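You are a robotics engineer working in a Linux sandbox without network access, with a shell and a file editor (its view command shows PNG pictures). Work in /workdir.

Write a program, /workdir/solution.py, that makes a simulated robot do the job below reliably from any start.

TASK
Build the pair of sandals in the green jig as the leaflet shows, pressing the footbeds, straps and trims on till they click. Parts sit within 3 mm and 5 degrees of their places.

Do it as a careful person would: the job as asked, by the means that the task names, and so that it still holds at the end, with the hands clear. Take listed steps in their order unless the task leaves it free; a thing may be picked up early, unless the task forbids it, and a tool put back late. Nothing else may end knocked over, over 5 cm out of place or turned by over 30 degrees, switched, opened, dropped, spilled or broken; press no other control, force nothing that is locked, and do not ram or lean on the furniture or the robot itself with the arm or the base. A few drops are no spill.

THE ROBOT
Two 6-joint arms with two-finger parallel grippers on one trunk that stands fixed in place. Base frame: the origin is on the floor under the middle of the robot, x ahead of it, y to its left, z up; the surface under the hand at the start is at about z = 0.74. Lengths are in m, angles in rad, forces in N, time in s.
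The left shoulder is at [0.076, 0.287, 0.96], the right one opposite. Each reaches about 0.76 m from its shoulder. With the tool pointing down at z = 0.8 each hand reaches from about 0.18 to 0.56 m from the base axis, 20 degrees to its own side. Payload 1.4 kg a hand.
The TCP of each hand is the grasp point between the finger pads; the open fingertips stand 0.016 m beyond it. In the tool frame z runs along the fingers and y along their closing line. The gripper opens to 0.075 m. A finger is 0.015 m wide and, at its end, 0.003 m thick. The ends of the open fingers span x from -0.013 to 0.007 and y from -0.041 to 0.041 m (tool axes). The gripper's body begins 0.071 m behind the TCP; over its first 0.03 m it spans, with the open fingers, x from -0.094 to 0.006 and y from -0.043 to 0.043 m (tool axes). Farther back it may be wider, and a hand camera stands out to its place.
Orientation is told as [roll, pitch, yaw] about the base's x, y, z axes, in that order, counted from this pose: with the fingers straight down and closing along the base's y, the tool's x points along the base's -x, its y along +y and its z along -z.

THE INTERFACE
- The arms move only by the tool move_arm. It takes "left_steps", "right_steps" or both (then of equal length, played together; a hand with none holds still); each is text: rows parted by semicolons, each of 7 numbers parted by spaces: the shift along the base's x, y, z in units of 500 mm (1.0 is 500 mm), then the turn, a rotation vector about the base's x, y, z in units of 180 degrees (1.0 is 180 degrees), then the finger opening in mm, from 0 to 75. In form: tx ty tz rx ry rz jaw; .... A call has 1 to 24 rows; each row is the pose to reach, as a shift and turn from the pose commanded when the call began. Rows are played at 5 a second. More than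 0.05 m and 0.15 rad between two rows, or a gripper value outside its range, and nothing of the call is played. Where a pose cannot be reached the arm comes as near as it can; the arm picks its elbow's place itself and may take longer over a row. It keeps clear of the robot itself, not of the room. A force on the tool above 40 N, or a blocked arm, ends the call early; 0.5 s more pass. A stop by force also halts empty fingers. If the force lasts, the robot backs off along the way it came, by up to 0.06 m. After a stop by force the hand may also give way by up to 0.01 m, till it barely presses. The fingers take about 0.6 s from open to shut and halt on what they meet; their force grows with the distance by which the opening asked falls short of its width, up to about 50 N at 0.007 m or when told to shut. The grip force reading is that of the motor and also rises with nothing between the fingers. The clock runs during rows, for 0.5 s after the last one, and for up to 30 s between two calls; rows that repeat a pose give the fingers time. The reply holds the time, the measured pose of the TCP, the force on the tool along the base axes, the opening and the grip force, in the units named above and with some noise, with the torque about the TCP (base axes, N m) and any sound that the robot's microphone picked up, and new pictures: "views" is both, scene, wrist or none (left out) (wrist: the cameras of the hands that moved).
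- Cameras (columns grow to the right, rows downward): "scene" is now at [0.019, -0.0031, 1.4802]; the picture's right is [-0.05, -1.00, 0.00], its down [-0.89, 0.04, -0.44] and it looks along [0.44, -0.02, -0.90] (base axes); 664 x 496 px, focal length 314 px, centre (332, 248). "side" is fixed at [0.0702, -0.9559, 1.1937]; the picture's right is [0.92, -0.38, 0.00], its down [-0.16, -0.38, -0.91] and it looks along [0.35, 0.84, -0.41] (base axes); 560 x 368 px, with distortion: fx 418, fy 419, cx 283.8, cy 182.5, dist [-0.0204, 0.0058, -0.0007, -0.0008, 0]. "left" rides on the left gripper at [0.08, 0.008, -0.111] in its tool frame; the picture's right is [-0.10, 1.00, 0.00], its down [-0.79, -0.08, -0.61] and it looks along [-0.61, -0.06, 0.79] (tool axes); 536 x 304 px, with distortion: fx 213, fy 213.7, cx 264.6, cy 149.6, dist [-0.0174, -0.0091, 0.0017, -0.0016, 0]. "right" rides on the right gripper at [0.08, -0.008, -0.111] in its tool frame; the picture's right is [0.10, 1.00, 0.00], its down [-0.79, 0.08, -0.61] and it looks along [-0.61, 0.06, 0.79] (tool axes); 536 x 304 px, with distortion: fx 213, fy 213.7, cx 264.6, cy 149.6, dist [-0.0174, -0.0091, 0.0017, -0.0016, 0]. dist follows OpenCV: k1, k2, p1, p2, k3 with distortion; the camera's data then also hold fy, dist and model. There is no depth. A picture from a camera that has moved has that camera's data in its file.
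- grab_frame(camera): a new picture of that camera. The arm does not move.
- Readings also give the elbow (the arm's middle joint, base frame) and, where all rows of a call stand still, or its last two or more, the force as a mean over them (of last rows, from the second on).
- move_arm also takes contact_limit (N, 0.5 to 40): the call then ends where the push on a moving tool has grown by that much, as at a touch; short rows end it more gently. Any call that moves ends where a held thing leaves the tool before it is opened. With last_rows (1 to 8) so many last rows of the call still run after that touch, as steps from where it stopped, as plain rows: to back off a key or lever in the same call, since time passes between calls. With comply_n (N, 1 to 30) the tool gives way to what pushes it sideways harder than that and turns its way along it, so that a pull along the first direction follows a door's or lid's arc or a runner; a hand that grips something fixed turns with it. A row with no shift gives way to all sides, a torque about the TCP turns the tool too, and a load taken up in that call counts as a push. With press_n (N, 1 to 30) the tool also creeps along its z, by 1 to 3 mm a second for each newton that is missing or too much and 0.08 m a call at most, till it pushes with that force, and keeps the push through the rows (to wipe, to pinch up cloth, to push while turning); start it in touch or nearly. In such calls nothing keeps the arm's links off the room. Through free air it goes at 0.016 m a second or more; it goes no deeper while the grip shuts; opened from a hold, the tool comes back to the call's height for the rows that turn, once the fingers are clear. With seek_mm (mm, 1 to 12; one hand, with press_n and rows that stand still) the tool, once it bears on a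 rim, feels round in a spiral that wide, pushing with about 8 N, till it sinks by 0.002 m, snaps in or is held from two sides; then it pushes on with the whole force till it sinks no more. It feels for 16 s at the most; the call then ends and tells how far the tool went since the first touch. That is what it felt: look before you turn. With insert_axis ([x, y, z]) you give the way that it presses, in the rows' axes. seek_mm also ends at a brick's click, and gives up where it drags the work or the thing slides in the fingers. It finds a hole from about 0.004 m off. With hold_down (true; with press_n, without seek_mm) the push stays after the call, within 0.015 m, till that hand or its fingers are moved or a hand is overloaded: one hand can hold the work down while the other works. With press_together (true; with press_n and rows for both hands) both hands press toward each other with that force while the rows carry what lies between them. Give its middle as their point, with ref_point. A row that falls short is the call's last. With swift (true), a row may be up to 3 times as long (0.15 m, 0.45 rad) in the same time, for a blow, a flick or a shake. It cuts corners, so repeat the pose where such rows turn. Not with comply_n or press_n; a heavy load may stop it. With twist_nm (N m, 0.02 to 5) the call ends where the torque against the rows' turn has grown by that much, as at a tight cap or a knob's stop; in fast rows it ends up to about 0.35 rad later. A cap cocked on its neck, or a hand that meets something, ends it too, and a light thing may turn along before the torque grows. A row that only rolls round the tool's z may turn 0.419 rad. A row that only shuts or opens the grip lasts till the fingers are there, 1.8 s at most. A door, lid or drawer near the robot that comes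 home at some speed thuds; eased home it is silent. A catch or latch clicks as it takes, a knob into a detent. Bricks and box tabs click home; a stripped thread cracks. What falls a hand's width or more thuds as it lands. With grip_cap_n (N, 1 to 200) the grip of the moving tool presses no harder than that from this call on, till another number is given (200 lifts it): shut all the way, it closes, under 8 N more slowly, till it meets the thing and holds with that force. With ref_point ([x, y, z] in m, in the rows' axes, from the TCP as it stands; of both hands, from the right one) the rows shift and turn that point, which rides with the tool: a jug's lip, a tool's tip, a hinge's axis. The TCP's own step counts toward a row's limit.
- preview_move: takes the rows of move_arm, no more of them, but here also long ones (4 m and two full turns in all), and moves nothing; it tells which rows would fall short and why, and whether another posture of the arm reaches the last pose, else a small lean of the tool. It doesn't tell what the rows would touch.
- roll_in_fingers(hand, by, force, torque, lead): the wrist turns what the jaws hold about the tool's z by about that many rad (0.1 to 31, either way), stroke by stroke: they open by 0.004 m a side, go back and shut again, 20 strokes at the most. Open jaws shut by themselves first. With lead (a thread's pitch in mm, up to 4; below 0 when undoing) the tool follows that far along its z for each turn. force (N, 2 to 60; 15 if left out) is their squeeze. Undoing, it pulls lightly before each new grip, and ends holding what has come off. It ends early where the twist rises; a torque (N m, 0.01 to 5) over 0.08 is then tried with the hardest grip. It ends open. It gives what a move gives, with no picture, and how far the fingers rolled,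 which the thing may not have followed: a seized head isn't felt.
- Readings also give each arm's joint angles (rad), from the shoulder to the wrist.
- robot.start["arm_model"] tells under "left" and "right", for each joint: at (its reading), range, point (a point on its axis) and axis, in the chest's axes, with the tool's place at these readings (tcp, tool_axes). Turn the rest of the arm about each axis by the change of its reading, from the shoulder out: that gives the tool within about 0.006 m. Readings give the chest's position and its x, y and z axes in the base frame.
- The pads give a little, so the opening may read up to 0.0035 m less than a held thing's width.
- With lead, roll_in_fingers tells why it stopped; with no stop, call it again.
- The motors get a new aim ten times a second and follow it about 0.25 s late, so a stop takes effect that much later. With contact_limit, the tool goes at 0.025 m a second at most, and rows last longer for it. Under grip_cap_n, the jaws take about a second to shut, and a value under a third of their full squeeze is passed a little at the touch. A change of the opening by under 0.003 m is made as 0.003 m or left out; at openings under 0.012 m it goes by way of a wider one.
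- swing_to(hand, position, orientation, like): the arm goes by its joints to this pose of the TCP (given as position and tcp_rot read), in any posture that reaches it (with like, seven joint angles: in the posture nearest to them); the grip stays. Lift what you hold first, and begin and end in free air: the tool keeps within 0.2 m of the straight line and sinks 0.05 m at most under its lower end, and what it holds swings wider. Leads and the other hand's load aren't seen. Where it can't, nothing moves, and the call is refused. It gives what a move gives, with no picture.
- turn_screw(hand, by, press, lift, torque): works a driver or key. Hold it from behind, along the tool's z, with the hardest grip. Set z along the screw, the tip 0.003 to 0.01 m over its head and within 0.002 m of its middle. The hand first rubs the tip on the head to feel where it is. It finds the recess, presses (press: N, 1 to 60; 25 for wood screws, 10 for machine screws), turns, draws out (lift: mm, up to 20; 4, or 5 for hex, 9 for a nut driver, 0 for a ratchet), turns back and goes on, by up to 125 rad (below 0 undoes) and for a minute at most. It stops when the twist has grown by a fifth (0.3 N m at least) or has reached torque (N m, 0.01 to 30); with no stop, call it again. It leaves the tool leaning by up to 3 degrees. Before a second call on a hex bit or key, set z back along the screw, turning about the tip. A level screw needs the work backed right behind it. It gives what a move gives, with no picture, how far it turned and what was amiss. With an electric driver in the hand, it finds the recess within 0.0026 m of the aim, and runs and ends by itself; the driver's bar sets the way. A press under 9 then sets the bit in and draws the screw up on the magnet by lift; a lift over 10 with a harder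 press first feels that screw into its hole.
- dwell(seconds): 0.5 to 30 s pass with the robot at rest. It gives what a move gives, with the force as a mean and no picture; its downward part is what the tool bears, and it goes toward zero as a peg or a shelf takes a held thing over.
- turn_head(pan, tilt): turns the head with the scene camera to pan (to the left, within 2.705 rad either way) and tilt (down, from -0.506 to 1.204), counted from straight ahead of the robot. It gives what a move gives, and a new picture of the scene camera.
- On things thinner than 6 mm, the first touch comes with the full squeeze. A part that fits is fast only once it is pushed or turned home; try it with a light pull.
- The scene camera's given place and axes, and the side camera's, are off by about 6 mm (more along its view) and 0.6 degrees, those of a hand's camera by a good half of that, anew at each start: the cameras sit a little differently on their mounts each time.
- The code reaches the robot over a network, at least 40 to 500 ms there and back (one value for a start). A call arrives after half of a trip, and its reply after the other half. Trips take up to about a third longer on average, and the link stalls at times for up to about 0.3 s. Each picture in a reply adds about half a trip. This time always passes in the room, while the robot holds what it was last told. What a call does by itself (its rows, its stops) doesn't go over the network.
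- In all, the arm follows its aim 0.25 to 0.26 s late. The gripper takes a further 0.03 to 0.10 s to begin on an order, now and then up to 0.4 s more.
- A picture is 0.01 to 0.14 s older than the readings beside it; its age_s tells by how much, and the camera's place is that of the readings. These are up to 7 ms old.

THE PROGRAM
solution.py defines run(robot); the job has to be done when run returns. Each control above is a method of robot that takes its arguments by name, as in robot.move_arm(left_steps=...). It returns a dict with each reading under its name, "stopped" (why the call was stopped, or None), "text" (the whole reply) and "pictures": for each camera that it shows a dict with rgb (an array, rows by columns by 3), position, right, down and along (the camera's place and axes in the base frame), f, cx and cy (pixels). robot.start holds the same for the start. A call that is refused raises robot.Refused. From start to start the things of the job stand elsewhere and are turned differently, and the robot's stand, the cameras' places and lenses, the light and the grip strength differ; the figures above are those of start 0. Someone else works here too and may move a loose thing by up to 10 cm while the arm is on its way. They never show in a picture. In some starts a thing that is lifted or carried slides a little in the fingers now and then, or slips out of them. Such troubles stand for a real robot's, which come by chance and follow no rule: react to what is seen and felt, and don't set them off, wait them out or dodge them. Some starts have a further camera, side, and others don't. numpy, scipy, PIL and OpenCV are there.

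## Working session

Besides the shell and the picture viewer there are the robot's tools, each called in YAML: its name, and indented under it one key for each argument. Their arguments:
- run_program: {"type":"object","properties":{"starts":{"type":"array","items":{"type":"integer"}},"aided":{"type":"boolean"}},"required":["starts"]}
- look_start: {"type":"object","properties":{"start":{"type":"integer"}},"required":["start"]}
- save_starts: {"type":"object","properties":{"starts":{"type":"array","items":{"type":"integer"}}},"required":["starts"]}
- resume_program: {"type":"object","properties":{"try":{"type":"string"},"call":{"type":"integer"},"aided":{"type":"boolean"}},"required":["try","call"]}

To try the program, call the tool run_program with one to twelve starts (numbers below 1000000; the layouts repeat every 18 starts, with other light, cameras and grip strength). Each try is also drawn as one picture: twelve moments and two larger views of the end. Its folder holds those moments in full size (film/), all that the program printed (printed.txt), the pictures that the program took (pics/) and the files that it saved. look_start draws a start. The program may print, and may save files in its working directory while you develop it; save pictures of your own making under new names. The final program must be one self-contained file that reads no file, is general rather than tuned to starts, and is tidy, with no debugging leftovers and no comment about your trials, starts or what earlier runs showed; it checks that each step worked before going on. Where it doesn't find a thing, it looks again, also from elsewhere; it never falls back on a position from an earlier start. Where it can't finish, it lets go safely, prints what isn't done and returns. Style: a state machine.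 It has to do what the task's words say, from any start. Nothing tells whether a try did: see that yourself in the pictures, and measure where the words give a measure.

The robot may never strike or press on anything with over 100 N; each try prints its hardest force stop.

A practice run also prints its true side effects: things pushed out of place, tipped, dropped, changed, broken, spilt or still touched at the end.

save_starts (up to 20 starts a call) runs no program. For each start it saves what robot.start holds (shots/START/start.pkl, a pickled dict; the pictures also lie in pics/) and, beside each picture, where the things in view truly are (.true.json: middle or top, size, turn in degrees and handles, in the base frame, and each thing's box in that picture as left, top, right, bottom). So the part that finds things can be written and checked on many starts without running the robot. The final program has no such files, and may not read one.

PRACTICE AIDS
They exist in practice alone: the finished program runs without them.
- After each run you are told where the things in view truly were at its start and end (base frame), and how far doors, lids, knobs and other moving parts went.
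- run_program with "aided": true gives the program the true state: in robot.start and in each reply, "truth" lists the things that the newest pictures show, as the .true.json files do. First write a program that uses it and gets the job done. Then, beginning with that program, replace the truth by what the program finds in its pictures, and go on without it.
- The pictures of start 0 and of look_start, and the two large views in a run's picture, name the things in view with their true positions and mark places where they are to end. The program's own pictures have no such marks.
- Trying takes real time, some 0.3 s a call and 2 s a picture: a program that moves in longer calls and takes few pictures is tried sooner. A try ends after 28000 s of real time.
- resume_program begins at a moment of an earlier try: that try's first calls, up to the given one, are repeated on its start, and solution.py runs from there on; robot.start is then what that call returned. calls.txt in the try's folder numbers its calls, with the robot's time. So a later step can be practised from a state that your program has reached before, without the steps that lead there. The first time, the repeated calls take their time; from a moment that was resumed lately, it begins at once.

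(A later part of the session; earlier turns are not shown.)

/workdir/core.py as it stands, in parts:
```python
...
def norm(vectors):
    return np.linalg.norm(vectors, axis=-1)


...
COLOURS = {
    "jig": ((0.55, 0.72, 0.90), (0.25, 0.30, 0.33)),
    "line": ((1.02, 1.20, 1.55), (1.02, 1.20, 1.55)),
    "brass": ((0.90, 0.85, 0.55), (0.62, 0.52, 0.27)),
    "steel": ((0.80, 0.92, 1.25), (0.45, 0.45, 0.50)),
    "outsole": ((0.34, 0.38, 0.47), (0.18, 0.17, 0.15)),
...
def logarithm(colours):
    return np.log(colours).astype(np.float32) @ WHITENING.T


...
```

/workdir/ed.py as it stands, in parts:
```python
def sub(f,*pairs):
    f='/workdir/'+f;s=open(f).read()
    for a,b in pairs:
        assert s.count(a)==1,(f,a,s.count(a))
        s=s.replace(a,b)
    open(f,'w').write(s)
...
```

```bash
cd /workdir && cat src/i_plan.py src/h_space.py
```

```text
# ---------------------------------------------------------------- grasps and routes

class Grasp(NamedTuple):
    """A tool pose in a part's frame, and what speaks against it in general and for fitting the part."""
    tool: np.ndarray
    width: float
    opening: float
    cost: float = 0.0
    fitting_cost: float = 0.0

    @property
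    def loosened(self):
        return min(self.opening, self.width + 0.014)


def from_above(x, y, tip_height, yaw, tilt):
    """A tool pose with the pads over a point (mm) and the fingertips' lowest edge at a height."""
    tool = turn(z=yaw) @ turn(y=-tilt) @ DOWNWARD @ shift(z=-12.5 * MM)
    lowest = apply(tool, [(x * MM, 0, FINGER[0, 0] * MM) for x in FINGER[0, 3:]])[:, 2].min()
    return shift(x * MM, y * MM, tip_height * MM - lowest) @ tool


TILTS = np.radians([-22, -10, 0, 10, 20, 29, 37, 44])


def peg_grasps():
    """The rubber outsole is taken by its front peg, so that it keeps its shape."""
    for yaw, tilt in itertools.product(np.radians(range(0, 360, 20)), TILTS):
        yield Grasp(from_above(*PEGS[0], 14, yaw, tilt), 7.6 * MM, 28 * MM)


def sole_grasps(kind, side):
    """Across the waist or the heel; a shallow grasp serves where the sole lies on or beside something."""
    deep, shallow = (6, 13) if kind == "cork" else (1, 5.5)
    for (x, y, yaw, cost), end, tilt, (height, opening, extra) in itertools.product(
            ((-24, 4, 3, 0), (-63, 1.8, 4, 1.5)), (0, 180), TILTS, ((deep, 75, 0), (deep, 66, 1), (shallow, 68, 4))):
        yield Grasp(from_above(x, side * y, height, (side * yaw + end) * DEG, tilt), 56 * MM, opening * MM, cost + extra)


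def strap_grasps(kind):
    """Across both legs, of which only those from above can fit the strap, and pinches on the arch's wall."""
    _, band, _, wide, shoulder, crown = STRAPS[kind]
    width = (2 * wide + WALL) * MM
    for tilt in range(-135, 136, 9):
        if -30 < tilt < 50:
            yield Grasp(from_above(0, 0, max(shoulder - 7, 12.5), 0, tilt * DEG), width, WIDEST)
        else:
            tool = shift(z=max(shoulder, 19) * MM) @ turn(y=-tilt * DEG) @ DOWNWARD @ shift(2 * MM, 0, -9 * MM)
            yield Grasp(tool, width, WIDEST, 0, np.inf)
    for angle, end, tilt in itertools.product(np.radians([45, 90, 135]), (0, np.pi), (-15, 0, 15, 30, 42)):
        y = np.cos(angle) * (wide - 7.6) + np.sign(np.round(np.cos(angle), 3)) * 7.6
        z = shoulder + np.sin(angle) * (crown - shoulder)
        normal = np.arctan2(np.sin(angle) * (wide - 7.6), np.cos(angle) * (crown - shoulder))
        tool = turn(y=-np.pi / 2) @ from_above(z, y, band / 2 - 8, normal + end, tilt * DEG)
        yield Grasp(tool, WALL * MM, 17 * MM, 0.6 * abs(np.cos(angle)), np.inf)


def trim_grasps(kind):
    """A trim may spin in a grasp across its corners, which only serves to move it to a better spot."""
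    sides = {"flower": [(30, 26.5, 0), (0, 28, np.inf)], "dome": [(0, 15.6, 0)],
             "buckle": [(0, 33, 0), (90, 29, 0), (40, 38, np.inf), (-40, 38, np.inf)]}[kind]
    spares = (16,) if kind == "dome" else (16, 9)
    for (yaw, width, cost), tilt, spare in itertools.product(sides, (-45 * DEG, -38 * DEG, -30 * DEG, *TILTS), spares):
        tool = from_above(0, 0, 1.5, yaw * DEG, tilt)
        yield Grasp(tool, width * MM, (width + spare) * MM, min(cost, 2) + (16 - spare) / 4, cost)


@functools.cache
def grasps_of(kind, side):
    grasps = (peg_grasps() if kind == "outsole" else sole_grasps(kind, side) if kind in SOLE_HEIGHTS
              else strap_grasps(kind) if kind in STRAPS else trim_grasps(kind))
    body = skin(shape_of(kind, side), 2.5 * MM)
    return [grasp._replace(tool=symmetry @ grasp.tool) for grasp in grasps
            if gaps(carry(grasp.tool, hand_balls(grasp.opening)), body) > 1.5 * MM for symmetry in symmetries(kind)]


def touches_of(kind, side):
    """The nearly shut fingertips on the middle of a part's top; on a strap they straddle its post."""
    top = shape_of(kind, side).points[:, 2].max() / MM - (POST if kind in STRAPS else 0)
    return [Grasp(from_above(0, 0, top, yaw, tilt), 0, (9 if kind in STRAPS else 5) * MM)
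            for yaw, tilt in itertools.product(np.radians(range(0, 360, 20)), (*TILTS, 50 * DEG))]


def ramp(value, good, bad):
    """0 up to a good value, 1 at a bad one, and without bound beyond it."""
    share = np.maximum((value - good) / (bad - good), 0)
    return np.where(share > 1, np.inf, share ** 2)


class Space:
    """Rates hand poses by how well an arm reaches them and how freely the hand stands there.

    Other work at the bench's ends may overhang in ways that one picture can't tell, so the hand had better keep in.
    """

    DEPTHS = FINGER[0, 0] * MM - hand_balls(0)[:, 2]
    OWN_PLACE = 0.58

    def __init__(self, arms, terrain, taboos=()):
        self.arms, self.terrain, self.taboos = arms, terrain, taboos

    def takings(self, placements, grasps):
        """The cost of each hand's each grasp, for one or many poses of a part."""
        tools, _, openings, costs, _ = map(np.array, zip(*grasps))
        return costs + [self.cost(self.arms[side], placements[..., None, :, :] @ tools, openings) for side in SIDES]

    def cost(self, arm, tools, openings, steepest=52 * DEG, airborne=False, spare=0.0):
        """A hand comes to a pose from above, or along its fingers if the pose is airborne."""
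        shape = tools.shape[:-2]
        tools, openings = tools.reshape(-1, 4, 4), np.broadcast_to(openings, shape).ravel()
        costs = 1.5 * ramp(np.arccos(np.clip(-tools[:, 2, 2], -1, 1)), 0, steepest)
        for back, weight in ((0, 2), (HOVER, 1)):
            left = np.isfinite(costs)
            poses = tools[left] @ shift(z=-back) if airborne else hovering(tools[left], back)
            joints = arm.rough_joints(poses)
            extra = weight * ramp(leeway(joints), 0.15, 0.02)
            extra += ramp(-arm.side * joints[:, 0], *(0.7, 0.95) if airborne else (1.1, 1.45))
            within = np.isfinite(extra)
            extra[within] += 2 * ramp(berth(arm.side, joints[within], openings[left][within]) - spare, 0.022, 0.003)
            costs[left] += extra
        left = np.flatnonzero(np.isfinite(costs))
        for chosen in np.array_split(left, len(left) // 5000 + 1):
            balls, margin = carry(tools[chosen], hand_balls(openings[chosen])), 0.05 * self.DEPTHS + spare
            tight = self.terrain.clearance(balls, margin + 2 * MM, margin - 1 * MM)
            margin = margin + 0.07 * self.DEPTHS
            loose = self.terrain.clearance(balls, margin + 6 * MM, margin - 2 * MM)
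            outermost = np.where(balls[..., 2] - balls[..., 3] < TABLE + 0.15, abs(balls[..., 1]) + balls[..., 3], 0).max(-1)
            costs[chosen] += np.where(tight < 0, np.inf, np.clip(-loose / (6 * MM), 0, 1.5))
            costs[chosen] += np.maximum((outermost - self.OWN_PLACE) / 0.03, 0) ** 2
        for side, tool in self.taboos:
            if side == arm.side:
                costs += 3 * np.exp(-(((tools - tool) / (0.3, 0.3, 0.3, 0.025)) ** 2).sum((1, 2)))
        return costs.reshape(shape)


class Pick(NamedTuple):
    """How to get at a part; with a slide, it is only dragged that far along x and y."""
    arm: Arm
    grasp: Grasp
    slide: complex = 0


class Step(NamedTuple):
    """What to do next with a held part: fit it, rest it on the bench, or pass it to the other hand's grasp."""
    action: str
    pose: np.ndarray
    grasp: Grasp = None


class Planner:
    """The cheapest way of a part to its place, by value iteration over holds, rests and handovers."""

    REST, PASS = 6.0, 7.0

    def __init__(self, space, bench, part, goal, grasps):
        self.arms, self.space, self.bench, self.part, self.grasps = space.arms, space, bench, part, grasps
        self.tools, _, self.openings, self.costs, fitting_costs = map(np.array, zip(*grasps))
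        self.goals = goal @ symmetries(part.kind)
        self.fits = {side: self.fitting(arm) + fitting_costs for side, arm in self.arms.items()}
        self.values = {side: fits.min(0) for side, fits in self.fits.items()}
        self.choices = {side: [self.fits[side]] for side in SIDES}

    def fitting(self, arm):
        """Also counts how far the soft wrist would give under the push."""
        tools = self.goals[:, None] @ self.tools
        costs = self.space.cost(arm, tools, [grasp.loosened for grasp in self.grasps], 55 * DEG)
        _, places, axes = chain(arm.side, arm.rough_joints(tools))
        levers = norm(np.cross(axes[..., 3:, :], tools[..., None, :3, 3] - places[..., 3:, :])[..., 2])
        return costs + (levers / (0.2 if self.part.kind in ("outsole", "cork") else 0.09)) ** 2

    def cheapest(self, totals, grasps):
        hand, grasp = np.unravel_index(totals.argmin(), totals.shape)
        return Pick(self.arms[SIDES[hand]], grasps[grasp]) if np.isfinite(totals.min()) else None

    def best_pick(self):
        """The first hand and grasp of the best way from where the part lies; None where there is no way."""
        takings = self.space.takings(self.part.pose, self.grasps)
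        if (takings + [self.values[side] for side in SIDES]).min() > self.REST:
            self.add_detours()
        return self.cheapest(takings + [self.values[side] for side in SIDES], self.grasps)

    def early_pick(self, present):
        """The same for a part that is taken in the present space, and only moved to a better spot."""
        takings = present.takings(self.part.pose, self.grasps)
        if np.isfinite(takings).any():
            self.add_detours()
            takings += [self.choices[side][1].min(0, initial=np.inf) for side in SIDES]
        return self.cheapest(takings, self.grasps)

    def best_push(self):
        return self.cheapest(np.array([self.fits[side][0] for side in SIDES]), self.grasps)

    def best_drag(self):
        """A hand, its touch and a slide along the bench after which the part can be taken."""
        self.add_detours()
        start, touches = self.part.pose, touches_of(self.part.kind, self.part.side)
        slides = np.array([shift(*end) for length in (0.06, 0.1) for end in circle(length, corners=16)])
        ends = slides @ start
        onward = (self.space.takings(ends, self.grasps) + [self.values[side][None] for side in SIDES]).min((0, 2))
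        for share in (0.3, 0.6, 1):
            onward[~self.bare(start + share * (ends - start), 4 * MM)] = np.inf
        totals = self.space.takings(start, touches)[:, None] + self.space.takings(ends, touches) + 2 * onward[:, None]
        best = totals.min((0, 2)).argmin()
        pick = self.cheapest(totals[:, best], touches)
        return pick and pick._replace(slide=complex(*slides[best, :2, 3]))

    def next_step(self, side, only_rest=False):
        """What to do with the part that this hand holds in the last of the grasps; None where there is no way."""
        if only_rest or self.values[side][-1] > self.REST:
            self.add_detours()
        options = [choice[:, -1] for choice in self.choices[side]]
        action = 1 if only_rest else np.argmin([option.min(initial=np.inf) for option in options])
        if not np.isfinite(options[action]).any():
            return None
        place = options[action].argmin()
        if action < 2:
            return Step("rest", self.spots[place]) if action else Step("fit", self.goals[place])
        taker = (self.in_air[-side][place] + self.costs + self.values[-side] + self.pairs[-1]).argmin()
        return Step("pass", self.air[place], self.grasps[taker])

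    def last_resort(self, arm, placement):
        """A tool pose that has the held part, tilted as it is, just over a bare spot."""
        hand = carry(placement @ self.tools[-1], hand_balls(self.openings[-1]))
        lowest = min(self.footprints(placement)[:, 2].min(), (hand[:, 2] - hand[:, 3] - 0.05 * Space.DEPTHS).min())
        way = shift(*-placement[:2, 3], 1 * MM - lowest) @ placement
        tools = self.free_spots([way], 0.025) @ self.tools[-1]
        costs = self.space.cost(arm, tools, self.openings[-1], 120 * DEG) + 3 * norm(tools[:, :3, 3] - arm.tool[:3, 3])
        return tools[costs.argmin()] if np.isfinite(costs).any() else None

    def add_detours(self):
        if len(self.choices[1]) > 1:
            return
        self.spots, self.air = self.free_spots([stance for stance, _ in stances(self.part.kind)]), self.meeting_poses()
        resting = {side: self.space.cost(arm, self.spots[:, None] @ self.tools, self.openings)
                   for side, arm in self.arms.items()}
        self.in_air = {side: self.space.cost(arm, self.air[:, None] @ self.tools, self.openings, 95 * DEG, True, 0.02)
                       for side, arm in self.arms.items()}
        self.pairs = self.pair_costs()
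        crowding = 1.5 * (self.space.terrain.clearance(self.footprints(self.spots), 0.02, -3 * MM) < 0)
        for _ in range(3):
            onward = np.min([(resting[side] + self.costs + self.values[side]).min(1) for side in SIDES], 0) + crowding
            for side in SIDES:
                taking = self.in_air[-side] + self.costs + self.values[-side]
                passed = np.full(taking.shape, np.inf)
                for taker in np.flatnonzero(np.isfinite(taking).any(0)):
                    rows = np.isfinite(taking[:, taker])
                    passed[rows] = np.minimum(passed[rows], taking[rows, taker, None] + self.pairs[:, taker])
                self.choices[side] = [self.fits[side], self.REST + resting[side] + onward[:, None],
                                      self.PASS + self.in_air[side] + passed]
            self.values = {side: np.vstack(self.choices[side]).min(0) for side in SIDES}

    def footprints(self, placements):
        return carry(placements, skin(self.part.shape, 14 * MM))

    def bare(self, placements, margin):
        """Whether the part would lie on the bench there, clear of all else."""
        balls = self.footprints(placements)
        return (self.space.terrain.clearance(balls, margin, -3 * MM) > 0) & self.bench.inner[Terrain.cells(balls)].all(1)

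    def free_spots(self, ways, margin=9 * MM, count=700):
        """Poses in which the part may be set down in one of these ways."""
        random = np.random.default_rng(0)
        spots = np.tile(np.eye(4), (12000, 1, 1))
        spots[:, :3, :3] = Rotation.from_euler("z", random.uniform(0, 2 * np.pi, len(spots))).as_matrix()
        spots[:, :3, 3] = random.uniform((0.2, -0.55, TABLE), (0.62, 0.55, TABLE), (len(spots), 3))
        spots = spots @ np.array(ways)[random.integers(len(ways), size=len(spots))]
        return spots[self.bare(spots, margin)][:count]

    def meeting_poses(self, count=2500):
        """Poses in the air at which the part may change hands."""
        if self.part.kind not in (*STRAPS, "cork", "footbed"):
            return np.zeros((0, 4, 4))
        random = np.random.default_rng(0)
        poses = np.tile(np.eye(4), (count, 1, 1))
        poses[:, :3, :3] = Rotation.random(count, rng=random).as_matrix()
        poses[:, :3, 3] = random.uniform((0.28, -0.15, 0.84), (0.48, 0.15, 0.96), (count, 3))
        return poses[self.space.terrain.clearance(self.footprints(poses), 0.02, 0.03) > 0]

    def pair_costs(self):
        """For each giving grasp (rows) and taking grasp, by the gap between the two hands."""
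        costs = np.full((len(self.tools),) * 2, np.inf)
        if len(self.air):
            takers = carry(self.tools, hand_balls(self.openings))
            for row, giver in enumerate(carry(self.tools, hand_balls(self.openings))):
                costs[row] = 3 * ramp(gaps(giver, takers), 0.014, 0.005)
        return costs


# ---------------------------------------------------------------- free space

# The robot keeps these balls of its fingers and hands (x, y, z, radius) out of the box around its stand.
FINGER_GUARDS = np.array([(1.5, 10, 0, 5), (1, 11, -28, 8), (-84, 24, -70, 7)])
HAND_GUARDS = np.array([(72, 0, -133, 16), (-16, 31, -61, 25), (-16, -31, -61, 25), (-68, 40, -72, 17),
                        (-68, -40, -72, 17), (-29, 0, -145, 30)])
STAND = np.array([(-0.3, -0.43, 0.807), (0.172, 0.43, 0.872)])
STAND_SKIN = np.mgrid[0.052:0.173:0.02, -0.43:0.431:0.005, 0.807:0.873:0.065].reshape(3, -1).T
HOVER = 0.05
PARKED = {side: shift(0.12, 0.6 * side, 1.0) @ turn(z=1.3 * side) @ DOWNWARD for side in SIDES}


def hovering(tools, height=HOVER):
    """Poses this far above others; near the robot's stand, a hand that leans away from it backs off along its fingers."""
    along, place = tools[..., :3, 2], tools[..., :3, 3]
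    leaning = (place[..., 0] < 0.26) & (abs(place[..., 1]) < 0.5) & (along[..., 0] < 0) & (along[..., 2] < -0.55)
    raised = tools.copy()
    raised[..., :3, 3] += height * np.where(leaning[..., None], along / np.minimum(along[..., 2:], -0.55), (0, 0, 1))
    return raised


def row_of(start, end, radius, count):
    return np.c_[np.linspace(start, end, count), np.full(count, radius)]


def hand_balls(opening):
    """The hand as balls (x, y, z, radius) in the tool's frame, for one or many openings."""
    finger = np.vstack([row_of((-3.4, 1.5, 14.3), (4.2, 1.5, 14.3), 1.5, 3), row_of((-8, 2, 8), (3.7, 2, 8), 2, 3),
                        row_of((-13, 2.6, 2), (3, 2.6, 2), 2.6, 3), row_of((-19, 3.2, -6), (3, 3.2, -6), 3, 3),
                        row_of((-27, 5, -15), (2, 5, -15), 4, 4), row_of((-34, 7.5, -26), (0, 7.5, -26), 6, 4),
                        row_of((-44, 10, -40), (-2, 10, -40), 8, 4), row_of((-83, 12, -60), (-4, 12, -58), 10, 6)])
    rest = np.vstack([*(row_of((-76, y, -86), (-12, y, -86), 22, 3) for y in (-26, 0, 26)),
                      row_of((-44, 0, -120), (-44, 0, -210), 38, 3), row_of((5, 0, -123), (55, 0, -123), 14, 3),
                      (87, 0, -121, 25)])
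    return opened(finger, rest, opening)


def opened(finger, rest, opening):
    balls = np.vstack([finger, finger * (1, -1, 1, 1), rest]) * MM
    travel = np.outer(np.repeat((0.5, -0.5, 0), (len(finger), len(finger), len(rest))), (0, 1, 0, 0))
    return balls + np.multiply.outer(opening, travel)


def carry(poses, balls):
    """Balls moved by each of many poses."""
    centres = balls[..., :3] @ np.swapaxes(poses[..., :3, :3], -1, -2) + poses[..., None, :3, 3]
    return np.concatenate([centres, np.broadcast_to(balls[..., 3:], (*centres.shape[:-1], 1))], -1)


def link_balls(side, joints):
    """The upper arm, the forearm and the wrist's motors as balls."""
    _, places, axes = chain(side, joints)
    centres = np.concatenate([np.linspace(places[..., 0, :], places[..., 2, :], 5, axis=-2),
                              np.linspace(places[..., 2, :], places[..., 3, :], 5, axis=-2)[..., 1:, :],
                              places[..., 4:5, :] + 0.045 * axes[..., 4:5, :]], -2)
    return np.concatenate([centres, np.full((*centres.shape[:-1], 1), 0.045)], -1)


def gaps(first, second):
    """The least gap between two sets of balls; either may hold many sets."""
    a, b = first[..., :3], second[..., :3]
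    squares = (a * a).sum(-1)[..., None] + (b * b).sum(-1)[..., None, :] - 2 * a @ np.swapaxes(b, -1, -2)
    return (np.sqrt(np.maximum(squares, 0)) - first[..., 3:] - second[..., None, :, 3]).min((-1, -2))


def stand_gap(balls, rim=0.0):
    beyond = np.maximum(STAND[0] - balls[..., :3], balls[..., :3] - STAND[1] - (0, 0, rim))
    return (norm(np.maximum(beyond, 0)) - balls[..., 3]).min(-1)


def behind_stand(eye, points):
    """Which of these points on the bench the robot's stand hides from an eye above it."""
    shares = (STAND[:, 2:] - points[:, 2]) / (eye[2] - points[:, 2])
    return (abs(points + shares[..., None] * (eye - points))[..., :2] < STAND[1, :2]).all(-1).any(0)


def berth(side, joints, opening):
    """How clear the hand is of the robot's stand, and its camera of the shoulder."""
    tools, places, _ = chain(side, joints)
    balls = carry(tools, opened(FINGER_GUARDS, HAND_GUARDS, opening))
    shoulder = 0.8 * places[..., 0, :] + 0.2 * places[..., 2, :]
    return np.minimum(stand_gap(balls), norm(balls[..., 2 * len(FINGER_GUARDS), :3] - shoulder) - 0.088)


@functools.cache
def skin(shape, pitch):
    """Points all over a shape, about `pitch` apart, as balls of no size."""
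    random, corners = np.random.default_rng(0), shape.points[shape.faces]
    areas = norm(np.cross(corners[:, 1] - corners[:, 0], corners[:, 2] - corners[:, 0]))
    faces = random.choice(len(areas), int(4 * areas.sum() / pitch ** 2) + 100, p=areas / areas.sum())
    points = np.vstack([shape.points, np.einsum("nk,nkc->nc", random.dirichlet((1, 1, 1), len(faces)), corners[faces])])
    return np.pad(points[np.unique(np.floor(points / pitch), axis=0, return_index=True)[1]], ((0, 0), (0, 1)))


class Terrain:
    """The height of all that stands on the bench, widened by several margins."""

    PITCH, CORNER, SIZE = 2.5 * MM, np.array([0.0, -0.9]), (360, 720)
    MARGINS = np.array([1, 2, 3, 4, 6, 8, 11, 15, 20, 26, 33])

    def __init__(self, ground, bodies):
        heights = ground.copy()
        for shape, placement in bodies:
            corners = apply(placement, shape.points)[shape.faces]
            cells = np.rint((corners[..., :2] - self.CORNER) / self.PITCH * 16).astype(np.int32)[..., ::-1].copy()
            tops = corners[..., 2].max(1)
            layer = np.zeros_like(heights)
            for face in np.argsort(tops):
                cv2.fillConvexPoly(layer, cells[face], tops[face], cv2.LINE_8, 4)
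            heights = np.maximum(heights, layer)
        levels = []
        for step in range(1, self.MARGINS[-1] + 1):
            heights = cv2.dilate(heights, cv2.getStructuringElement(cv2.MORPH_CROSS if step % 2 else 0, (3, 3)))
            if step in self.MARGINS:
                levels.append(heights)
        self.levels = np.array(levels)

    @classmethod
    def cells(cls, points):
        index = np.rint((points[..., :2] - cls.CORNER) / cls.PITCH).astype(int)
        return tuple(np.moveaxis(np.clip(index, 0, np.subtract(cls.SIZE, 1)), -1, 0))

    @classmethod
    def grid(cls):
        cells = np.stack(np.indices(cls.SIZE), -1) * cls.PITCH + cls.CORNER
        return np.dstack([cells, np.full(cls.SIZE, TABLE)])

    def clearance(self, balls, beside, below):
        """How far each set of balls may sink before one comes within these margins of something."""
        wanted = (balls[..., 3] + beside) / self.PITCH - 0.5
        level = np.minimum(np.searchsorted(self.MARGINS, wanted), len(self.MARGINS) - 1)
        return (balls[..., 2] - balls[..., 3] - below - self.levels[(level, *self.cells(balls))]).min(-1)


class Bench:
    """Where the bench is bare, and how tall the strange things on it may be, from the head's picture."""

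    LEAN = 15 * DEG

    def __init__(self, picture):
        self.picture = picture
        colours = logarithm(blur(picture.rgb, 1.5) + 8)
        grid = Terrain.grid()
        pixels = np.clip(np.rint(picture.project(grid)), 0, picture.size - 1).astype(int)
        middle = colours[pixels[120:280, 160:560, 1], pixels[120:280, 160:560, 0]].reshape(-1, 3)
        self.colour = np.median(middle, 0)
        change = colours - self.colour
        bare = (norm(change[..., 1:]) < 0.25) & (abs(change[..., 0] + 0.1) < 0.4)
        bare = ndimage.binary_opening(bare, iterations=3)
        labels = ndimage.label(bare)[0]
        self.strange = (labels != np.bincount(labels[bare]).argmax()).astype(np.uint8)
        outline = cv2.convexHull(np.argwhere(self.strange[pixels[..., 1], pixels[..., 0]] == 0)[:, ::-1].astype(np.int32))
        self.area = cv2.fillConvexPoly(np.zeros(Terrain.SIZE, np.uint8), outline, 1)
        self.inner = cv2.erode(self.area, np.ones((13, 13), np.uint8))
        self.heights = None

    def explain(self, shape, placement):
        """Takes a known thing out of the strange ones."""
        hull = cv2.convexHull(np.rint(self.picture.project(apply(placement, shape.points))).astype(np.int32))
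        cv2.fillConvexPoly(self.strange, hull, 0)
        cv2.polylines(self.strange, [hull], True, 0, 15)
        self.heights = None

    @property
    def ground(self):
        """A strange thing is taken to be as tall as its outline allows, and to lean back like a leaflet."""
        if self.heights is None:
            strange = ndimage.binary_opening(self.strange, iterations=3)
            self.heights = np.full(Terrain.SIZE, TABLE, np.float32)
            cells = np.nonzero(self.inner)
            points = Terrain.grid()[cells]
            for height in TABLE + np.arange(1, 27) * 0.01:
                u, v = np.clip(np.rint(self.picture.project(points)), 0, self.picture.size - 1).astype(int).T
                cells, points = tuple(index[strange[v, u]] for index in cells), points[strange[v, u]]
                self.heights[cells] = points[:, 2] = height
            slope = (Terrain.grid()[..., 0] / np.tan(self.LEAN)).astype(np.float32)
            self.heights = np.minimum.accumulate(self.heights - slope) + slope
        return self.heights


def find_jig(picture):
    """The jig's pose from the patch of the head's picture that differs from the bench as its green does, or None."""
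    grid = Terrain.grid()[80:300:2, 240:480:2] + (0, 0, PLATE * MM)
    change = logarithm(picture.sample(picture.project(grid)) + 8) - Bench(picture).colour
    green = np.exp(-(norm(change - logarithm(COLOURS["jig"][0])) / 0.35) ** 2)
    column, row = cv2.minMaxLoc(cv2.blur(green, (54, 50), borderType=cv2.BORDER_CONSTANT))[3]
    found = hunt(picture, [(JIG, SAME)], shift(*grid[row, column]), spread((10, 10, 0.01), (0.01, 0.01, 3)), 0.7)
    return shift(*found.pose[:2, 3], TABLE + PLATE * MM) @ turn(z=heading(found.pose)) if found.support > 0.5 else None
```

```bash
cd /workdir && cat src/g_arm.py src/d_parts.py
```

```text
# ---------------------------------------------------------------- where the hands truly are

WIDEST = 0.075
BACKLASH = 0.003
# Of each joint: its offset, its give under load (rad per N m) and its lag behind the last motion.
USUAL_ERRORS = np.array([[0, 0, 0, 0, 0, 0], [0, 0.7, 0.5, 9, 12, 7.5], [-2, 0, 0, 0, -1, -1]]) / 1000
ERROR_SPREADS = np.array([[20, 15, 15, 40, 40, 40], [0.01, 1, 1.5, 4, 4, 3], [1, 0.3, 0.3, 0.5, 1, 1]]) / 1000
# The same for how far the readings trail the command, and how much that scatters from move to move.
USUAL_LAGS = np.array([[0, 0, 0, 0, 0, 0], [0, 0, 0, 0, 0, 0], [2.2, 7, 5, 3, 0.8, 3]]) / 1000
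LAG_SPREADS = np.array([[5, 6, 6, 6, 6, 6], [0, 1.5, 2, 5, 5, 5], [1, 3, 3, 2, 1, 1.5]]) / 1000
LAG_SCATTER = np.array([1, 2, 3.5, 2.5, 1, 1]) / 1000


def box(x0, x1, y0, y1, z0, z1):
    return np.array(list(itertools.product((x0, x1), (y0, y1), (z0, z1)))) * MM


class Arm:
    """One arm: its readings, what it was last told, and the errors that lie between readings and truth."""

    def __init__(self, side, reply):
        self.side, self.name = side, NAMES[side]
        self.errors, self.base, self.local = USUAL_ERRORS, np.eye(4), np.eye(4)
        self.joints, self.slack, self.load = None, np.zeros(6), np.zeros(6)
        self.read(reply)
        self.aim, self.jaw, self.adrift = self.joints, min(self.opening, WIDEST), False
        self.lags, self.lag_covariance = USUAL_LAGS, LAG_SPREADS.T[:, None] ** 2 * np.eye(3)
        self.learnt_at = self.joints
        self.given_mount = invert(chain(side, self.joints)[0]) @ Picture(reply["pictures"][self.name]).pose
        self.fingertips = Estimate(invert(self.given_mount), reframe(self.given_mount) @ spread((2.2, 2.2, 4.5), 0.2))
        self.mount = self.given_mount

    def read(self, reply):
        rotation = pose(Rotation.from_euler("xyz", reply[self.name + "_tcp_rot"]).as_matrix())
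        self.follow(shift(*reply[self.name + "_position"]) @ rotation @ DOWNWARD)
        self.opening = reply[self.name + "_grip_width"]
        self.force = np.array(reply[self.name + "_contact_force"])

    def follow(self, reading):
        joints = solve(self.side, reading)
        if self.joints is not None:
            self.slack = np.clip(self.slack + (joints - self.joints) / BACKLASH, -1, 1)
        self.joints = joints

    def causes(self, joints):
        slack = np.clip(self.slack + (joints - self.joints) / BACKLASH, -1, 1)
        return np.array([np.ones(6), weight_torques(self.side, joints) + self.load, slack])

    @property
    def tool(self):
        joints = self.joints + (self.errors * self.causes(self.joints)).sum(0)
        return self.local @ self.base @ chain(self.side, joints)[0]

    @property
    def fingers(self):
        return fingers(self.tool, self.opening)

    def joints_for(self, tool):
        """The readings at which the tool truly has this pose."""
        true = solve(self.side, invert(self.local @ self.base) @ tool)
        joints = true - (self.errors * self.causes(self.joints)).sum(0)
        return true - (self.errors * self.causes(joints)).sum(0)

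    def rough_joints(self, tools):
        """The same for many poses, without the errors that depend on load."""
        return solve(self.side, invert(self.base) @ tools) - self.errors[0]

    def aim_for(self, joints):
        return joints + (self.lags * self.causes(joints)).sum(0)

    def torques(self, joints, force):
        """What an upward force on the fingertips does about each joint."""
        return torques(self.side, joints, apply(chain(self.side, joints)[0], (0, 0, 0.008)), (0, 0, force))

    def pushing_aim(self, joints, slack, force):
        """The command that makes the hand push straight down in this posture."""
        lag = (self.lags * [np.ones(6), weight_torques(self.side, joints), slack]).sum(0)
        return joints + lag - self.torques(joints, force) / STIFFNESS

    def balls(self, joints):
        """The links and the hand in one or many postures."""
        tools = self.base @ chain(self.side, joints + self.errors[0])[0]
        return np.concatenate([link_balls(self.side, joints), carry(tools, hand_balls(self.jaw or self.opening))], -2)

    def learn_lag(self):
        """A Kalman step for each joint, after a move through free air."""
        causes = self.causes(self.joints).T
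        self.lag_covariance[:, 0, 0] += (min(0.3 + 2 * abs(self.joints - self.learnt_at).max(), 1.2) * LAG_SCATTER) ** 2
        self.learnt_at = self.joints
        pull = np.einsum("jab,jb->ja", self.lag_covariance, causes)
        gain = pull / ((pull * causes).sum(1) + LAG_SCATTER ** 2)[:, None]
        miss = np.clip(self.aim - self.aim_for(self.joints), -0.02, 0.02)
        self.lags = self.lags + (gain * miss[:, None]).T
        self.lag_covariance = self.lag_covariance - gain[:, :, None] * pull[:, None]

    def picture(self, reply):
        picture = Picture(reply["pictures"][self.name])
        self.follow(picture.pose @ invert(self.given_mount))
        picture.pose = self.tool @ self.mount
        width = 500 * self.opening + 27
        picture.block(apply(self.tool, box(-94, 8, -width, width, -56, -110)), 2)
        picture.block(apply(self.tool, box(-94, 8, -45, 45, -66, -130)), 2)
        return picture

    def find_fingers(self, picture):
        """Measures how the camera sits on the hand, from the fingers' outlines."""
        found = fit([picture], fingers(np.eye(4), self.opening), picture.pose @ self.fingertips.pose,
                    self.fingertips.doubt)
        if found.support > 0.6:
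            self.fingertips = Estimate(invert(picture.pose) @ found.pose, found.doubt, found.support)
            self.mount = invert(self.fingertips.pose)
        self.view = picture.without(fingers(picture.pose @ self.fingertips.pose, self.opening))


class Calibration:
    """Finds the arms' errors and the jig's pose from all that the hands' cameras have seen of the jig.

    The unknowns: six of the jig and the trunk, then for each arm its joints' errors, its camera and its base.
    """

    JIG_DOUBT = spread((15, 15, 0), (0, 0, 2))[:, [0, 1, 5]]
    TRUNK_DOUBT = reframe(shift(z=LINKS[0, 2])) @ spread((0, 0, 4), (0.5, 1.2, 0))[:, 2:5]
    OWN = {1: slice(6, 36), -1: slice(36, 66)}

    def __init__(self, arms, jig):
        self.arms, self.first_guess, self.jig = arms, jig, jig
        self.sightings = []
        self.state, self.covariance = np.zeros(66), np.eye(66)

    @staticmethod
    def base_doubt(arm):
        return reframe(shift(*LINKS[0] * (1, arm.side, 1))) @ spread(2, 0.25)

    def predict(self, arm, joints, causes):
        """The jig as the camera should see it, how that depends on the unknowns, and its scatter."""
        joints = joints + (arm.errors * causes).sum(0)
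        tool = arm.base @ chain(arm.side, joints)[0]
        at_base, at_tool = reframe(invert(self.jig) @ arm.base), reframe(invert(self.jig) @ tool)
        motions = at_base @ screws(arm.side, joints)
        slopes = np.zeros((6, len(self.state)))
        slopes[:, :6] = np.c_[self.JIG_DOUBT, -at_base @ self.TRUNK_DOUBT]
        slopes[:, self.OWN[arm.side]] = np.hstack([*(-motions * (causes * ERROR_SPREADS)[:, None]),
                                                   at_tool @ arm.fingertips.doubt, -at_base @ self.base_doubt(arm)])
        scatter = np.c_[motions * (0.0008, 0.0003, 0.0003, 0.0005, 0.0006, 0.0006), at_tool @ spread(0.25, 0.08)]
        return invert(tool @ arm.mount) @ self.jig, slopes, scatter @ scatter.T

    def doubt(self, arm):
        """How unsure the jig's pose is from where the camera stands now."""
        _, slopes, scatter = self.predict(arm, arm.joints, arm.causes(arm.joints))
        return np.linalg.cholesky(slopes @ self.covariance @ slopes.T + scatter)

    def gain(self, arm, joints):
        """How much a look from this posture would tell."""
        _, slopes, scatter = self.predict(arm, joints, arm.causes(joints))
        noise = scatter + spread(0.5, 0.2) ** 2
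        return np.linalg.slogdet(slopes @ self.covariance @ slopes.T + noise)[1] - np.linalg.slogdet(noise)[1]

    def add(self, arm, picture, found):
        self.sightings.append((arm, arm.joints, arm.causes(arm.joints), invert(picture.pose) @ found.pose,
                               found.doubt @ found.doubt.T))
        for _ in range(2 if len(self.sightings) < 12 else 1):
            self.improve()

    def improve(self):
        information, pull = np.eye(len(self.state)), -self.state
        for arm, joints, causes, seen, noise in self.sightings:
            due, slopes, scatter = self.predict(arm, joints, causes)
            miss = to_vector(invert(due) @ seen)
            weights = np.linalg.inv(noise + scatter)
            if len(self.sightings) > 12:
                weights /= 1 + miss @ weights @ miss / 40
            information += slopes.T @ weights @ slopes
            pull = pull + slopes.T @ weights @ miss
        self.covariance = np.linalg.inv(information)
        self.state = self.state + self.covariance @ pull
        self.jig = self.first_guess @ from_vector(self.JIG_DOUBT @ self.state[:3])
        for arm in self.arms:
            errors, camera, base = np.split(self.state[self.OWN[arm.side]], (18, 24))
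            arm.errors = USUAL_ERRORS + errors.reshape(3, 6) * ERROR_SPREADS
            arm.mount = invert(arm.fingertips.pose @ from_vector(arm.fingertips.doubt @ camera))
            arm.base = from_vector(self.TRUNK_DOUBT @ self.state[3:6] + self.base_doubt(arm) @ base)


# ---------------------------------------------------------------- moving

class Rig:
    """The robot's controls, told in true poses."""

    def __init__(self, robot):
        self.robot = robot
        self.arms = {side: Arm(side, robot.start) for side in SIDES}
        self.snaps = 0

    def call(self, control, **arguments):
        reply = getattr(self.robot, control)(**arguments)
        for arm in self.arms.values():
            arm.read(reply)
        self.snaps += reply["text"].count("snap")
        return reply

    def play(self, arm, postures, **options):
        """Sends postures as rows."""
        for batch in np.array_split(np.clip(postures, *RANGE), (len(postures) + 23) // 24):
            start, *tools = chain(arm.side, [arm.aim, *batch])[0]
            rows = [[*offset(start, tool) / np.repeat((0.5, np.pi), 3), arm.jaw / MM] for tool in tools]
            text = "; ".join(" ".join(f"{value:.6f}" for value in row) for row in rows)
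            reply = self.call("move_arm", **{arm.name + "_steps": text}, **options)
            arm.aim = batch[-1]
            if reply["stopped"] or "commanded pose" in reply["text"] or "out of reach" in reply["text"]:
                arm.adrift = True
                raise Trouble(f"the {arm.name} arm was stopped: {reply['stopped'] or 'it does not reach there'}")

    def sweep(self, arm, aims, pace=0.04):
        """Goes through these commands, by the joints, in rows of at most `pace`."""
        postures = [arm.aim]
        for aim in aims:
            tools = chain(arm.side, np.linspace(postures[-1], aim, 21))[0]
            steps = np.array([offset(a, b) for a, b in zip(tools, tools[1:])])
            count = 20 * max(norm(steps[:, :3]).max() / pace, norm(steps[:, 3:]).max() / 0.135)
            postures += list(np.linspace(postures[-1], aim, int(count) + 2)[1:])
        self.play(arm, postures[1:])

    def arrive(self, arm):
        """Checks a move through free air, and learns from it."""
        miss = offset(*chain(arm.side, [arm.aim, arm.aim_for(arm.joints)])[0])
        if norm(miss[:3]) > 0.02 or norm(miss[3:]) > 0.08:
            arm.adrift = True
            raise Trouble(f"the {arm.name} arm fell short of its aim")
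        arm.learn_lag()

    def glide(self, arm, tools, pace=0.02, free=True):
        """Goes to a pose, or through several, in straight lines."""
        arm.load = np.zeros(6)
        corners, poses = [arm.tool, *np.reshape(tools, (-1, 4, 4))], []
        for start, end in zip(corners, corners[1:]):
            way = offset(start, end)
            shares = np.linspace(0, 1, int(max(norm(way[:3]) / 0.02, norm(way[3:]) / 0.1)) + 2)[1:]
            poses += [displaced(start, way * share) for share in shares]
        self.sweep(arm, [arm.aim_for(arm.joints_for(tool)) for tool in poses], pace)
        if free:
            self.arrive(arm)

    def steer(self, arm, tool, across=1 * MM, upright=2 * MM, tries=3, pace=0.02):
        """Glides to a pose, and corrects till it is near enough."""
        for _ in range(tries):
            self.glide(arm, tool, pace)
            miss = offset(arm.tool, tool)
            if norm(miss[:2]) < across and abs(miss[2]) < upright:
                break

    def lower(self, arm, tool, pace):
        """Goes down to a pose in which the hand may touch the bench, and corrects where it is beside it or too high."""
        self.glide(arm, tool, pace, free=False)
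        for _ in range(2):
            miss = offset(arm.tool, tool)
            if miss[2] > -7 * MM and (norm(miss[:2]) > 1.8 * MM or miss[2] < -1 * MM):
                self.sweep(arm, [arm.aim + arm.joints_for(tool) - arm.joints])
        if offset(arm.tool, tool)[2] < -4.5 * MM:
            self.glide(arm, hovering(tool), 0.01)
            raise Trouble(f"something is in the way of the {arm.name} hand")

    def grip(self, arm, opening, force=200):
        arm.jaw = min(opening, WIDEST)
        self.play(arm, [arm.aim] * 3, grip_cap_n=force)

    def bear_down(self, arm, tool, *forces):
        """Pushes straight down with each force in turn on what the hand rests on, keeping the hand over this pose."""
        tool, aims = shift(z=arm.tool[2, 3] - tool[2, 3]) @ tool, []
        for force in forces:
            arm.load = arm.torques(arm.joints, force)
            aims.append(arm.pushing_aim(arm.joints_for(tool), np.zeros(6), force))
        self.sweep(arm, aims, 0.016)

    def stroke(self, arm, tool, points, force):
        """Leans on the work at a pose, and goes through points (x + yj) around it."""
        slack, before, aims = arm.slack, arm.joints, []
        for row, point in enumerate([0, 0, 0, *points]):
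            joints = arm.joints_for(shift(point.real, point.imag) @ tool)
            slack, before = np.clip(slack + (joints - before) / BACKLASH, -1, 1), joints
            aims.append(arm.pushing_aim(joints, slack, force * min(row / 2, 1)))
        self.play(arm, aims)

    def take_stock(self, arm):
        """Sets the command anew, where a stop has left it unknown."""
        arm.load, arm.aim, arm.adrift = np.zeros(6), arm.joints, False
        aim = np.clip(arm.aim_for(arm.joints), *RANGE)
        reading = chain(arm.side, aim)[0]
        angles = Rotation.from_matrix((reading @ DOWNWARD)[:3, :3]).as_euler("xyz")
        with contextlib.suppress(self.robot.Refused):
            self.call("swing_to", hand=arm.name, position=reading[:3, 3].tolist(), orientation=angles.tolist())
            arm.aim = aim

    def look(self, arm):
        reply = self.robot.grab_frame(camera=arm.name)
        self.snaps += reply["text"].count("snap")
        return arm.picture(reply)

    def scan(self, arm):
        """A hand's picture of the bench, with the fingers and the robot's stand left out."""
        picture = self.look(arm).without(arm.fingers)
        local = apply(invert(picture.pose), STAND_SKIN)
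        picture.block(STAND_SKIN[(abs(local[:, :2]) < 1.7 * local[:, 2:]).all(1)], 0)
        return picture


# ---------------------------------------------------------------- the parts, in mm
# A part's frame: x toward the toe, y to the left, z up from its underside, as it sits in the sandal.

COLOURS = {
    "jig": ((0.55, 0.72, 0.90), (0.25, 0.30, 0.33)),
    "line": ((1.02, 1.20, 1.55), (1.02, 1.20, 1.55)),
    "brass": ((0.90, 0.85, 0.55), (0.62, 0.52, 0.27)),
    "steel": ((0.80, 0.92, 1.25), (0.45, 0.45, 0.50)),
    "outsole": ((0.34, 0.38, 0.47), (0.18, 0.17, 0.15)),
    "cork": ((0.94, 0.86, 0.75), (0.53, 0.44, 0.32)),
    "footbed": ((0.99, 0.96, 0.94), (0.60, 0.52, 0.43)),
    "hole": ((0.22, 0.17, 0.12), (0.22, 0.17, 0.12)),
    "toe": ((0.74, 0.35, 0.47), (0.53, 0.27, 0.25)),
    "instep": ((1.10, 1.17, 1.35), (0.67, 0.64, 0.59)),
    "ankle": ((0.38, 0.48, 0.80), (0.25, 0.28, 0.38)),
    "petal": ((0.98, 1.12, 1.42), (0.62, 0.62, 0.70)),
    "gripper": ((0.36, 0.40, 0.52), (0.27, 0.27, 0.31)),
}
# What a metal shows, by how steeply the mirrored line of sight rises: bench, bench, walls, ceiling, lamp.
MIRROR_RISES = (-0.6, 0, 0.5, 0.7, 0.97)
MIRRORS = {"steel": ((0.55, 0.52, 0.48), (0.55, 0.56, 0.60), (0.58, 0.65, 0.82), (0.85, 1.0, 1.35), (1.25, 1.5, 2.15)),
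           "brass": ((0.55, 0.47, 0.28), (0.62, 0.55, 0.32), (0.75, 0.68, 0.40), (0.80, 0.74, 0.45), (1.05, 1.05, 0.75))}

SOLE = np.array([(118.4, -0.3), (113.1, 13.8), (101.2, 26.6), (80.2, 37.4), (51.9, 42.9), (23.5, 40.1), (-11.6, 32.8),
                 (-47.0, 30.0), (-79.6, 29.1), (-100.9, 23.5), (-112.4, 14.6), (-117.7, -0.3), (-112.5, -14.8),
                 (-100.7, -24.2), (-79.7, -28.7), (-47.1, -25.0), (-11.4, -24.0), (23.4, -35.8), (51.9, -42.4),
                 (80.6, -41.4), (101.3, -34.1), (113.2, -20.1)])

SOLE_HEIGHTS = {"outsole": 9, "cork": 20, "footbed": 10.8}
PEGS = ((49.8, -0.3), (-84.4, -0.3))
PINS = ((122.8, -0.2), (84.9, 40.3), (84.9, -45.2), (-79.8, 34.5), (-79.8, -34), (-122.4, -0.3))
SANDAL_SPACING = 58.1
PLATE = 8


class Strap(NamedTuple):
    """Where along the sandal it stands, its width, and the middle line of one leg."""
    station: float
    band: float
    tab: float
    wide: float
    shoulder: float
    crown: float


STRAPS = {"toe": Strap(72, 24.1, 30.2, 31, 17.1, 36.2), "instep": Strap(25.9, 26.1, 26.8, 30.4, 25.4, 52.5),
          "ankle": Strap(-51.6, 22.1, 19.7, 30, 34.3, 70.1)}
TAB, WALL, POST = 7.8, 2.6, 4.5
TRIMS = {"flower": "toe", "buckle": "instep", "dome": "ankle"}
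KINDS = (*SOLE_HEIGHTS, *STRAPS, *TRIMS)
SYMMETRY = dict(zip(KINDS, (1, 1, 1, 2, 2, 2, 6, 2, 24)))

# Cross sections of a finger: tool z, then inner and outer y beyond the opening, then x of its back and front.
FINGER = np.array([(15.8, 0.15, 2.85, -4.9, 5.7), (2.7, 0.1, 5.15, -16.8, 5.75), (-11.5, 1.05, 7.4, -30.2, 6.05),
                   (-47.2, 2.75, 22.2, -60.2, 6.2), (-62, 4.2, 22, -62, 6.2)])


def sole_shape(kind, side):
    height = SOLE_HEIGHTS[kind]
    pieces = [prism(SOLE * (1, side), 0, height, kind)]
    if kind == "outsole":
        pieces += [turned_solid([(3.95, height), (3.95, 33.8), (2.85, 35)], (x, side * y), kind, 8) for x, y in PEGS]
    elif kind == "cork":
        pieces += [mark(circle(4.75, (x, side * y)), height, "hole") for x, y in PEGS]
    else:
        for strap, leg in itertools.product(STRAPS.values(), SIDES):
            slot = rectangle(-0.6 - strap.band / 2, 0.6 + strap.band / 2, -2.1, 2.1)
            pieces.append(mark(slot + (strap.station, leg * strap.tab), height, "hole"))
    return Shape(pieces)


def strap_shape(kind):
    _, band, tab, wide, shoulder, crown = STRAPS[kind]
    angles = np.linspace(0, np.pi / 2, 6)
    arch = np.c_[7.6 + (wide - 7.6) * np.cos(angles), shoulder + (crown - shoulder) * np.sin(angles)]
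    half = np.vstack([[(tab, 0), (tab, 2), (tab, TAB)], arch])
    line = np.vstack([half, half[::-1] * (-1, 1)])
    taper = np.r_[0.4, np.ones(len(line) - 2), 0.4]
    outer, inner = border(line, taper * WALL / 2), border(line, -taper * WALL / 2)
    rings = [[(-x, *a), (x, *a), (x, *b), (-x, *b)] for x, a, b in zip(band / 2 - 1 + taper, outer, inner)]
    top = crown + WALL / 2
    return Shape([loft(rings, kind), prism(circle(2.35, corners=8), top, top + POST, "brass")])


def egg(radii, distance, height, angle, material):
    """An ellipsoid at some distance from the z axis."""
    axes = turn(z=angle)[:2, :2]
    return loft([level((circle(1.03 * np.cos(rise), corners=10) * radii[:2] + (distance, 0)) @ axes.T,
                       height + 1.03 * radii[2] * np.sin(rise)) for rise in np.radians([-70, -35, 0, 35, 70])], material)


def trim_shape(kind):
    if kind == "flower":
        petals = [egg((5.6, 4.8, 3.4), 8.3, 5.5, angle, "petal") for angle in np.radians(range(30, 360, 60))]
        return Shape([*petals, prism(circle(7.1), 0, 5.5, "brass"), egg((4.2, 4.2, 1.25), 0, 7.7, 0, "brass")])
    if kind == "buckle":
        corners = np.array([(1, 1), (-1, 1), (-1, -1), (1, -1)]) * (7.1, 9.3)
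        path = np.vstack([circle(5, corner)[(3 * k + np.arange(4)) % 12] for k, corner in enumerate(corners)])
        rings = [level(border(path, 1.9 * np.sin(angle), True), 5.9 - 2.5 * np.cos(angle))
                 for angle in np.linspace(0, 2 * np.pi, 9)]
        return Shape([loft(rings, "brass", False), prism(circle(6.9), 0, 5.05, "brass"),
                      prism(rectangle(-12.15, 12.15, -2.85, 2.85), 5.8, 8.45, "brass")], "brass")
    angles = np.radians([52.3, 40, 28, 16, 5])
    cap = np.c_[10.05 * np.sin(angles), 1.95 + 10.05 * np.cos(angles)]
    return Shape([prism(circle(7.95, corners=16), 0, 8.1, "steel"), turned_solid(cap, (0, 0), "steel", 16)], "steel")


@functools.cache
def shape_of(kind, side):
    return sole_shape(kind, side) if kind in SOLE_HEIGHTS else strap_shape(kind) if kind in STRAPS else trim_shape(kind)


def jig_shape():
    pieces = [prism(rectangle(-134.3, 134.3, -124.2, 124.2), -6.7, 0, "jig")]
    for side in SIDES:
        outline = SOLE + (-0.2, SANDAL_SPACING)
        pieces += [mark(border(outline, 0.5, True) * (1, side), 0.7, "line"),
                   mark(border(outline, -0.4, True) * (1, side), 0.75, "jig")]
        pieces += [turned_solid([(3.7, 0), (3.7, 5.5), (2.65, 7)], (x, (y + SANDAL_SPACING) * side), "brass", 10) for x, y in PINS]
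        pieces += [mark(circle(2.8, (122.6 * end, 112.3 * side), 8), 1, "line") for end in SIDES]
    return Shape(pieces)


JIG = jig_shape()
FINGERS = {leg: Shape([loft([level(rectangle(back, front, leg * inner, leg * outer), z)
                             for z, inner, outer, back, front in FINGER], "gripper")]) for leg in SIDES}


def fingers(tool, opening):
    return [(FINGERS[leg], tool @ shift(y=leg * opening / 2)) for leg in SIDES]


def seat(kind):
    """Where a part belongs, in the frame of its sandal's outsole."""
    if kind in TRIMS:
        return seat(TRIMS[kind]) @ shift(z=(STRAPS[TRIMS[kind]].crown + WALL / 2) * MM)
    if kind in STRAPS:
        return seat("footbed") @ shift(STRAPS[kind].station * MM, 0, (SOLE_HEIGHTS["footbed"] - TAB) * MM)
    return shift(z=sum(SOLE_HEIGHTS[layer] for layer in KINDS[:KINDS.index(kind)]) * MM)


def symmetries(kind):
    return np.array([turn(z=angle) for angle in np.arange(SYMMETRY[kind]) * 2 * np.pi / SYMMETRY[kind]])


def misfit(kind, due, actual):
    """Shift and turn from one pose of a part to the nearest pose that looks like another."""
    return min((to_vector(invert(due) @ actual @ symmetry) for symmetry in symmetries(kind)),
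               key=lambda vector: norm(vector[3:]))
```

```bash
cd /workdir && cat ed.py && python3 - <<'E'
from ed import *
sub('src/h_space.py',("""    green = np.exp(-(norm(change - logarithm(COLOURS["jig"][0])) / 0.35) ** 2)""","""    green = np.exp(-(norm(change - JIG_CONTRAST) / 0.35) ** 2)"""))
E
grep -n "JIG_CONTRAST" src/*.py; python3 -c "
import core,numpy as np
print(core.logarithm(np.array(core.COLOURS['jig'][0])))"; cat x/j1.py
```

```text
def sub(f,*pairs):
    f='/workdir/'+f;s=open(f).read()
    for a,b in pairs:
        assert s.count(a)==1,(f,a,s.count(a))
        s=s.replace(a,b)
    open(f,'w').write(s)
def cut(f,a,b,new):
    f='/workdir/'+f;s=open(f).read();assert s.count(a)==1,(a,s.count(a));i=s.index(a);j=s.index(b,i+1) if b else len(s)
    open(f,'w').write(s[:i]+new+s[j:])
src/h_space.py:187:    green = np.exp(-(norm(change - JIG_CONTRAST) / 0.35) ** 2)
[-0.34236088 -0.6733323  -0.40165836]
from lay import *
for f in sorted(glob.glob('/workdir/runs/03[0-9]_*/log.pkl')):
    log=pickle.load(open(f,'rb'));e=[e for e in log if e['n']=='turn_head'][0];p=e['o']['pictures']['scene'];P=Picture(dict(p,rgb=cv2.imdecode(p['rgb'],1)))
    t=time.time();J=find_jig(P)
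    if J is None: print(f,None);continue
    g=apply(J,level(np.mgrid[-.12:.12:.01,-.11:.11:.01].reshape(2,-1).T,0));c=np.median(logarithm(P.sample(P.project(g)[:,None])+8),(0,1))-Bench(P).colour-logarithm(COLOURS['jig'][0])
    print(f.split('/')[3],J[:2,3]*1000,c*100,'%.1fs'%(time.time()-t))
```

```bash
cd /workdir && python3 - <<'E'
from ed import *
sub('src/h_space.py',("""    green = np.exp(-(norm(change - JIG_CONTRAST) / 0.35) ** 2)""","""    green = np.exp(-(norm(change - (-0.12, -0.49, -0.36)) / 0.35) ** 2)"""))
E
./mk.sh && cd x && OMP_NUM_THREADS=1 timeout 500 python3 j1.py
```

```text
030_start11 [546.2 -19.8] [25. 30.  7.] 0.2s
030_start12 [350.9 -31.9] [22.3 22.2  3.8] 0.2s
030_start3 [447.2  27.5] [24.4 12.   3.8] 0.2s
030_start7 [492.4 -67.4] [20.8 13.2  3.5] 0.2s
031_start0 [451.1 -36.2] [20.8 11.3  2.1] 1.7s
031_start1 [493.5  14.8] [21.6 11.9  3.1] 1.6s
031_start10 [404.6  67.5] [22.3 14.6  2. ] 0.2s
031_start12 [350.9 -31.8] [22.2 22.   3.7] 0.2s
031_start2 [449.7  22.7] [22.1  8.8  2.6] 0.2s
031_start4 [545.1  76.1] [22.2 15.4  5.2] 0.2s
031_start5 [441.5  80.2] [25.1 11.4  4.2] 0.2s
031_start6 [451.3 -28.4] [23.7 30.4  5.4] 0.2s
032_start111 [442.2  21.9] [22.8  9.3  3.1] 0.2s
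032_start115 [494.8 -84.7] [20.   8.1  3.7] 0.2s
032_start116 [445.8  24.7] [22.6 12.4  3.3] 0.2s
032_start117 [395.8 -86. ] [21.8 12.3  2. ] 1.8s
032_start118 [396.6  73.3] [23.8  9.5  1.3] 0.2s
032_start119 [553.  -36.7] [26.1 34.7  8.5] 1.6s
032_start120 [344.3 -31.7] [22.5 11.9  1.6] 0.2s
032_start121 [506.3  21.7] [23.9 12.5  4.4] 0.2s
032_start122 [409.6 -92.8] [20.1 12.8  3.1] 0.2s
032_start123 [450.5  18.7] [23.2 15.9  3.6] 1.6s
032_start124 [399.6 -30.8] [22.4 11.4  2. ] 1.6s
032_start125 [401.9  65. ] [20.8  7.3  1.4] 0.2s
```

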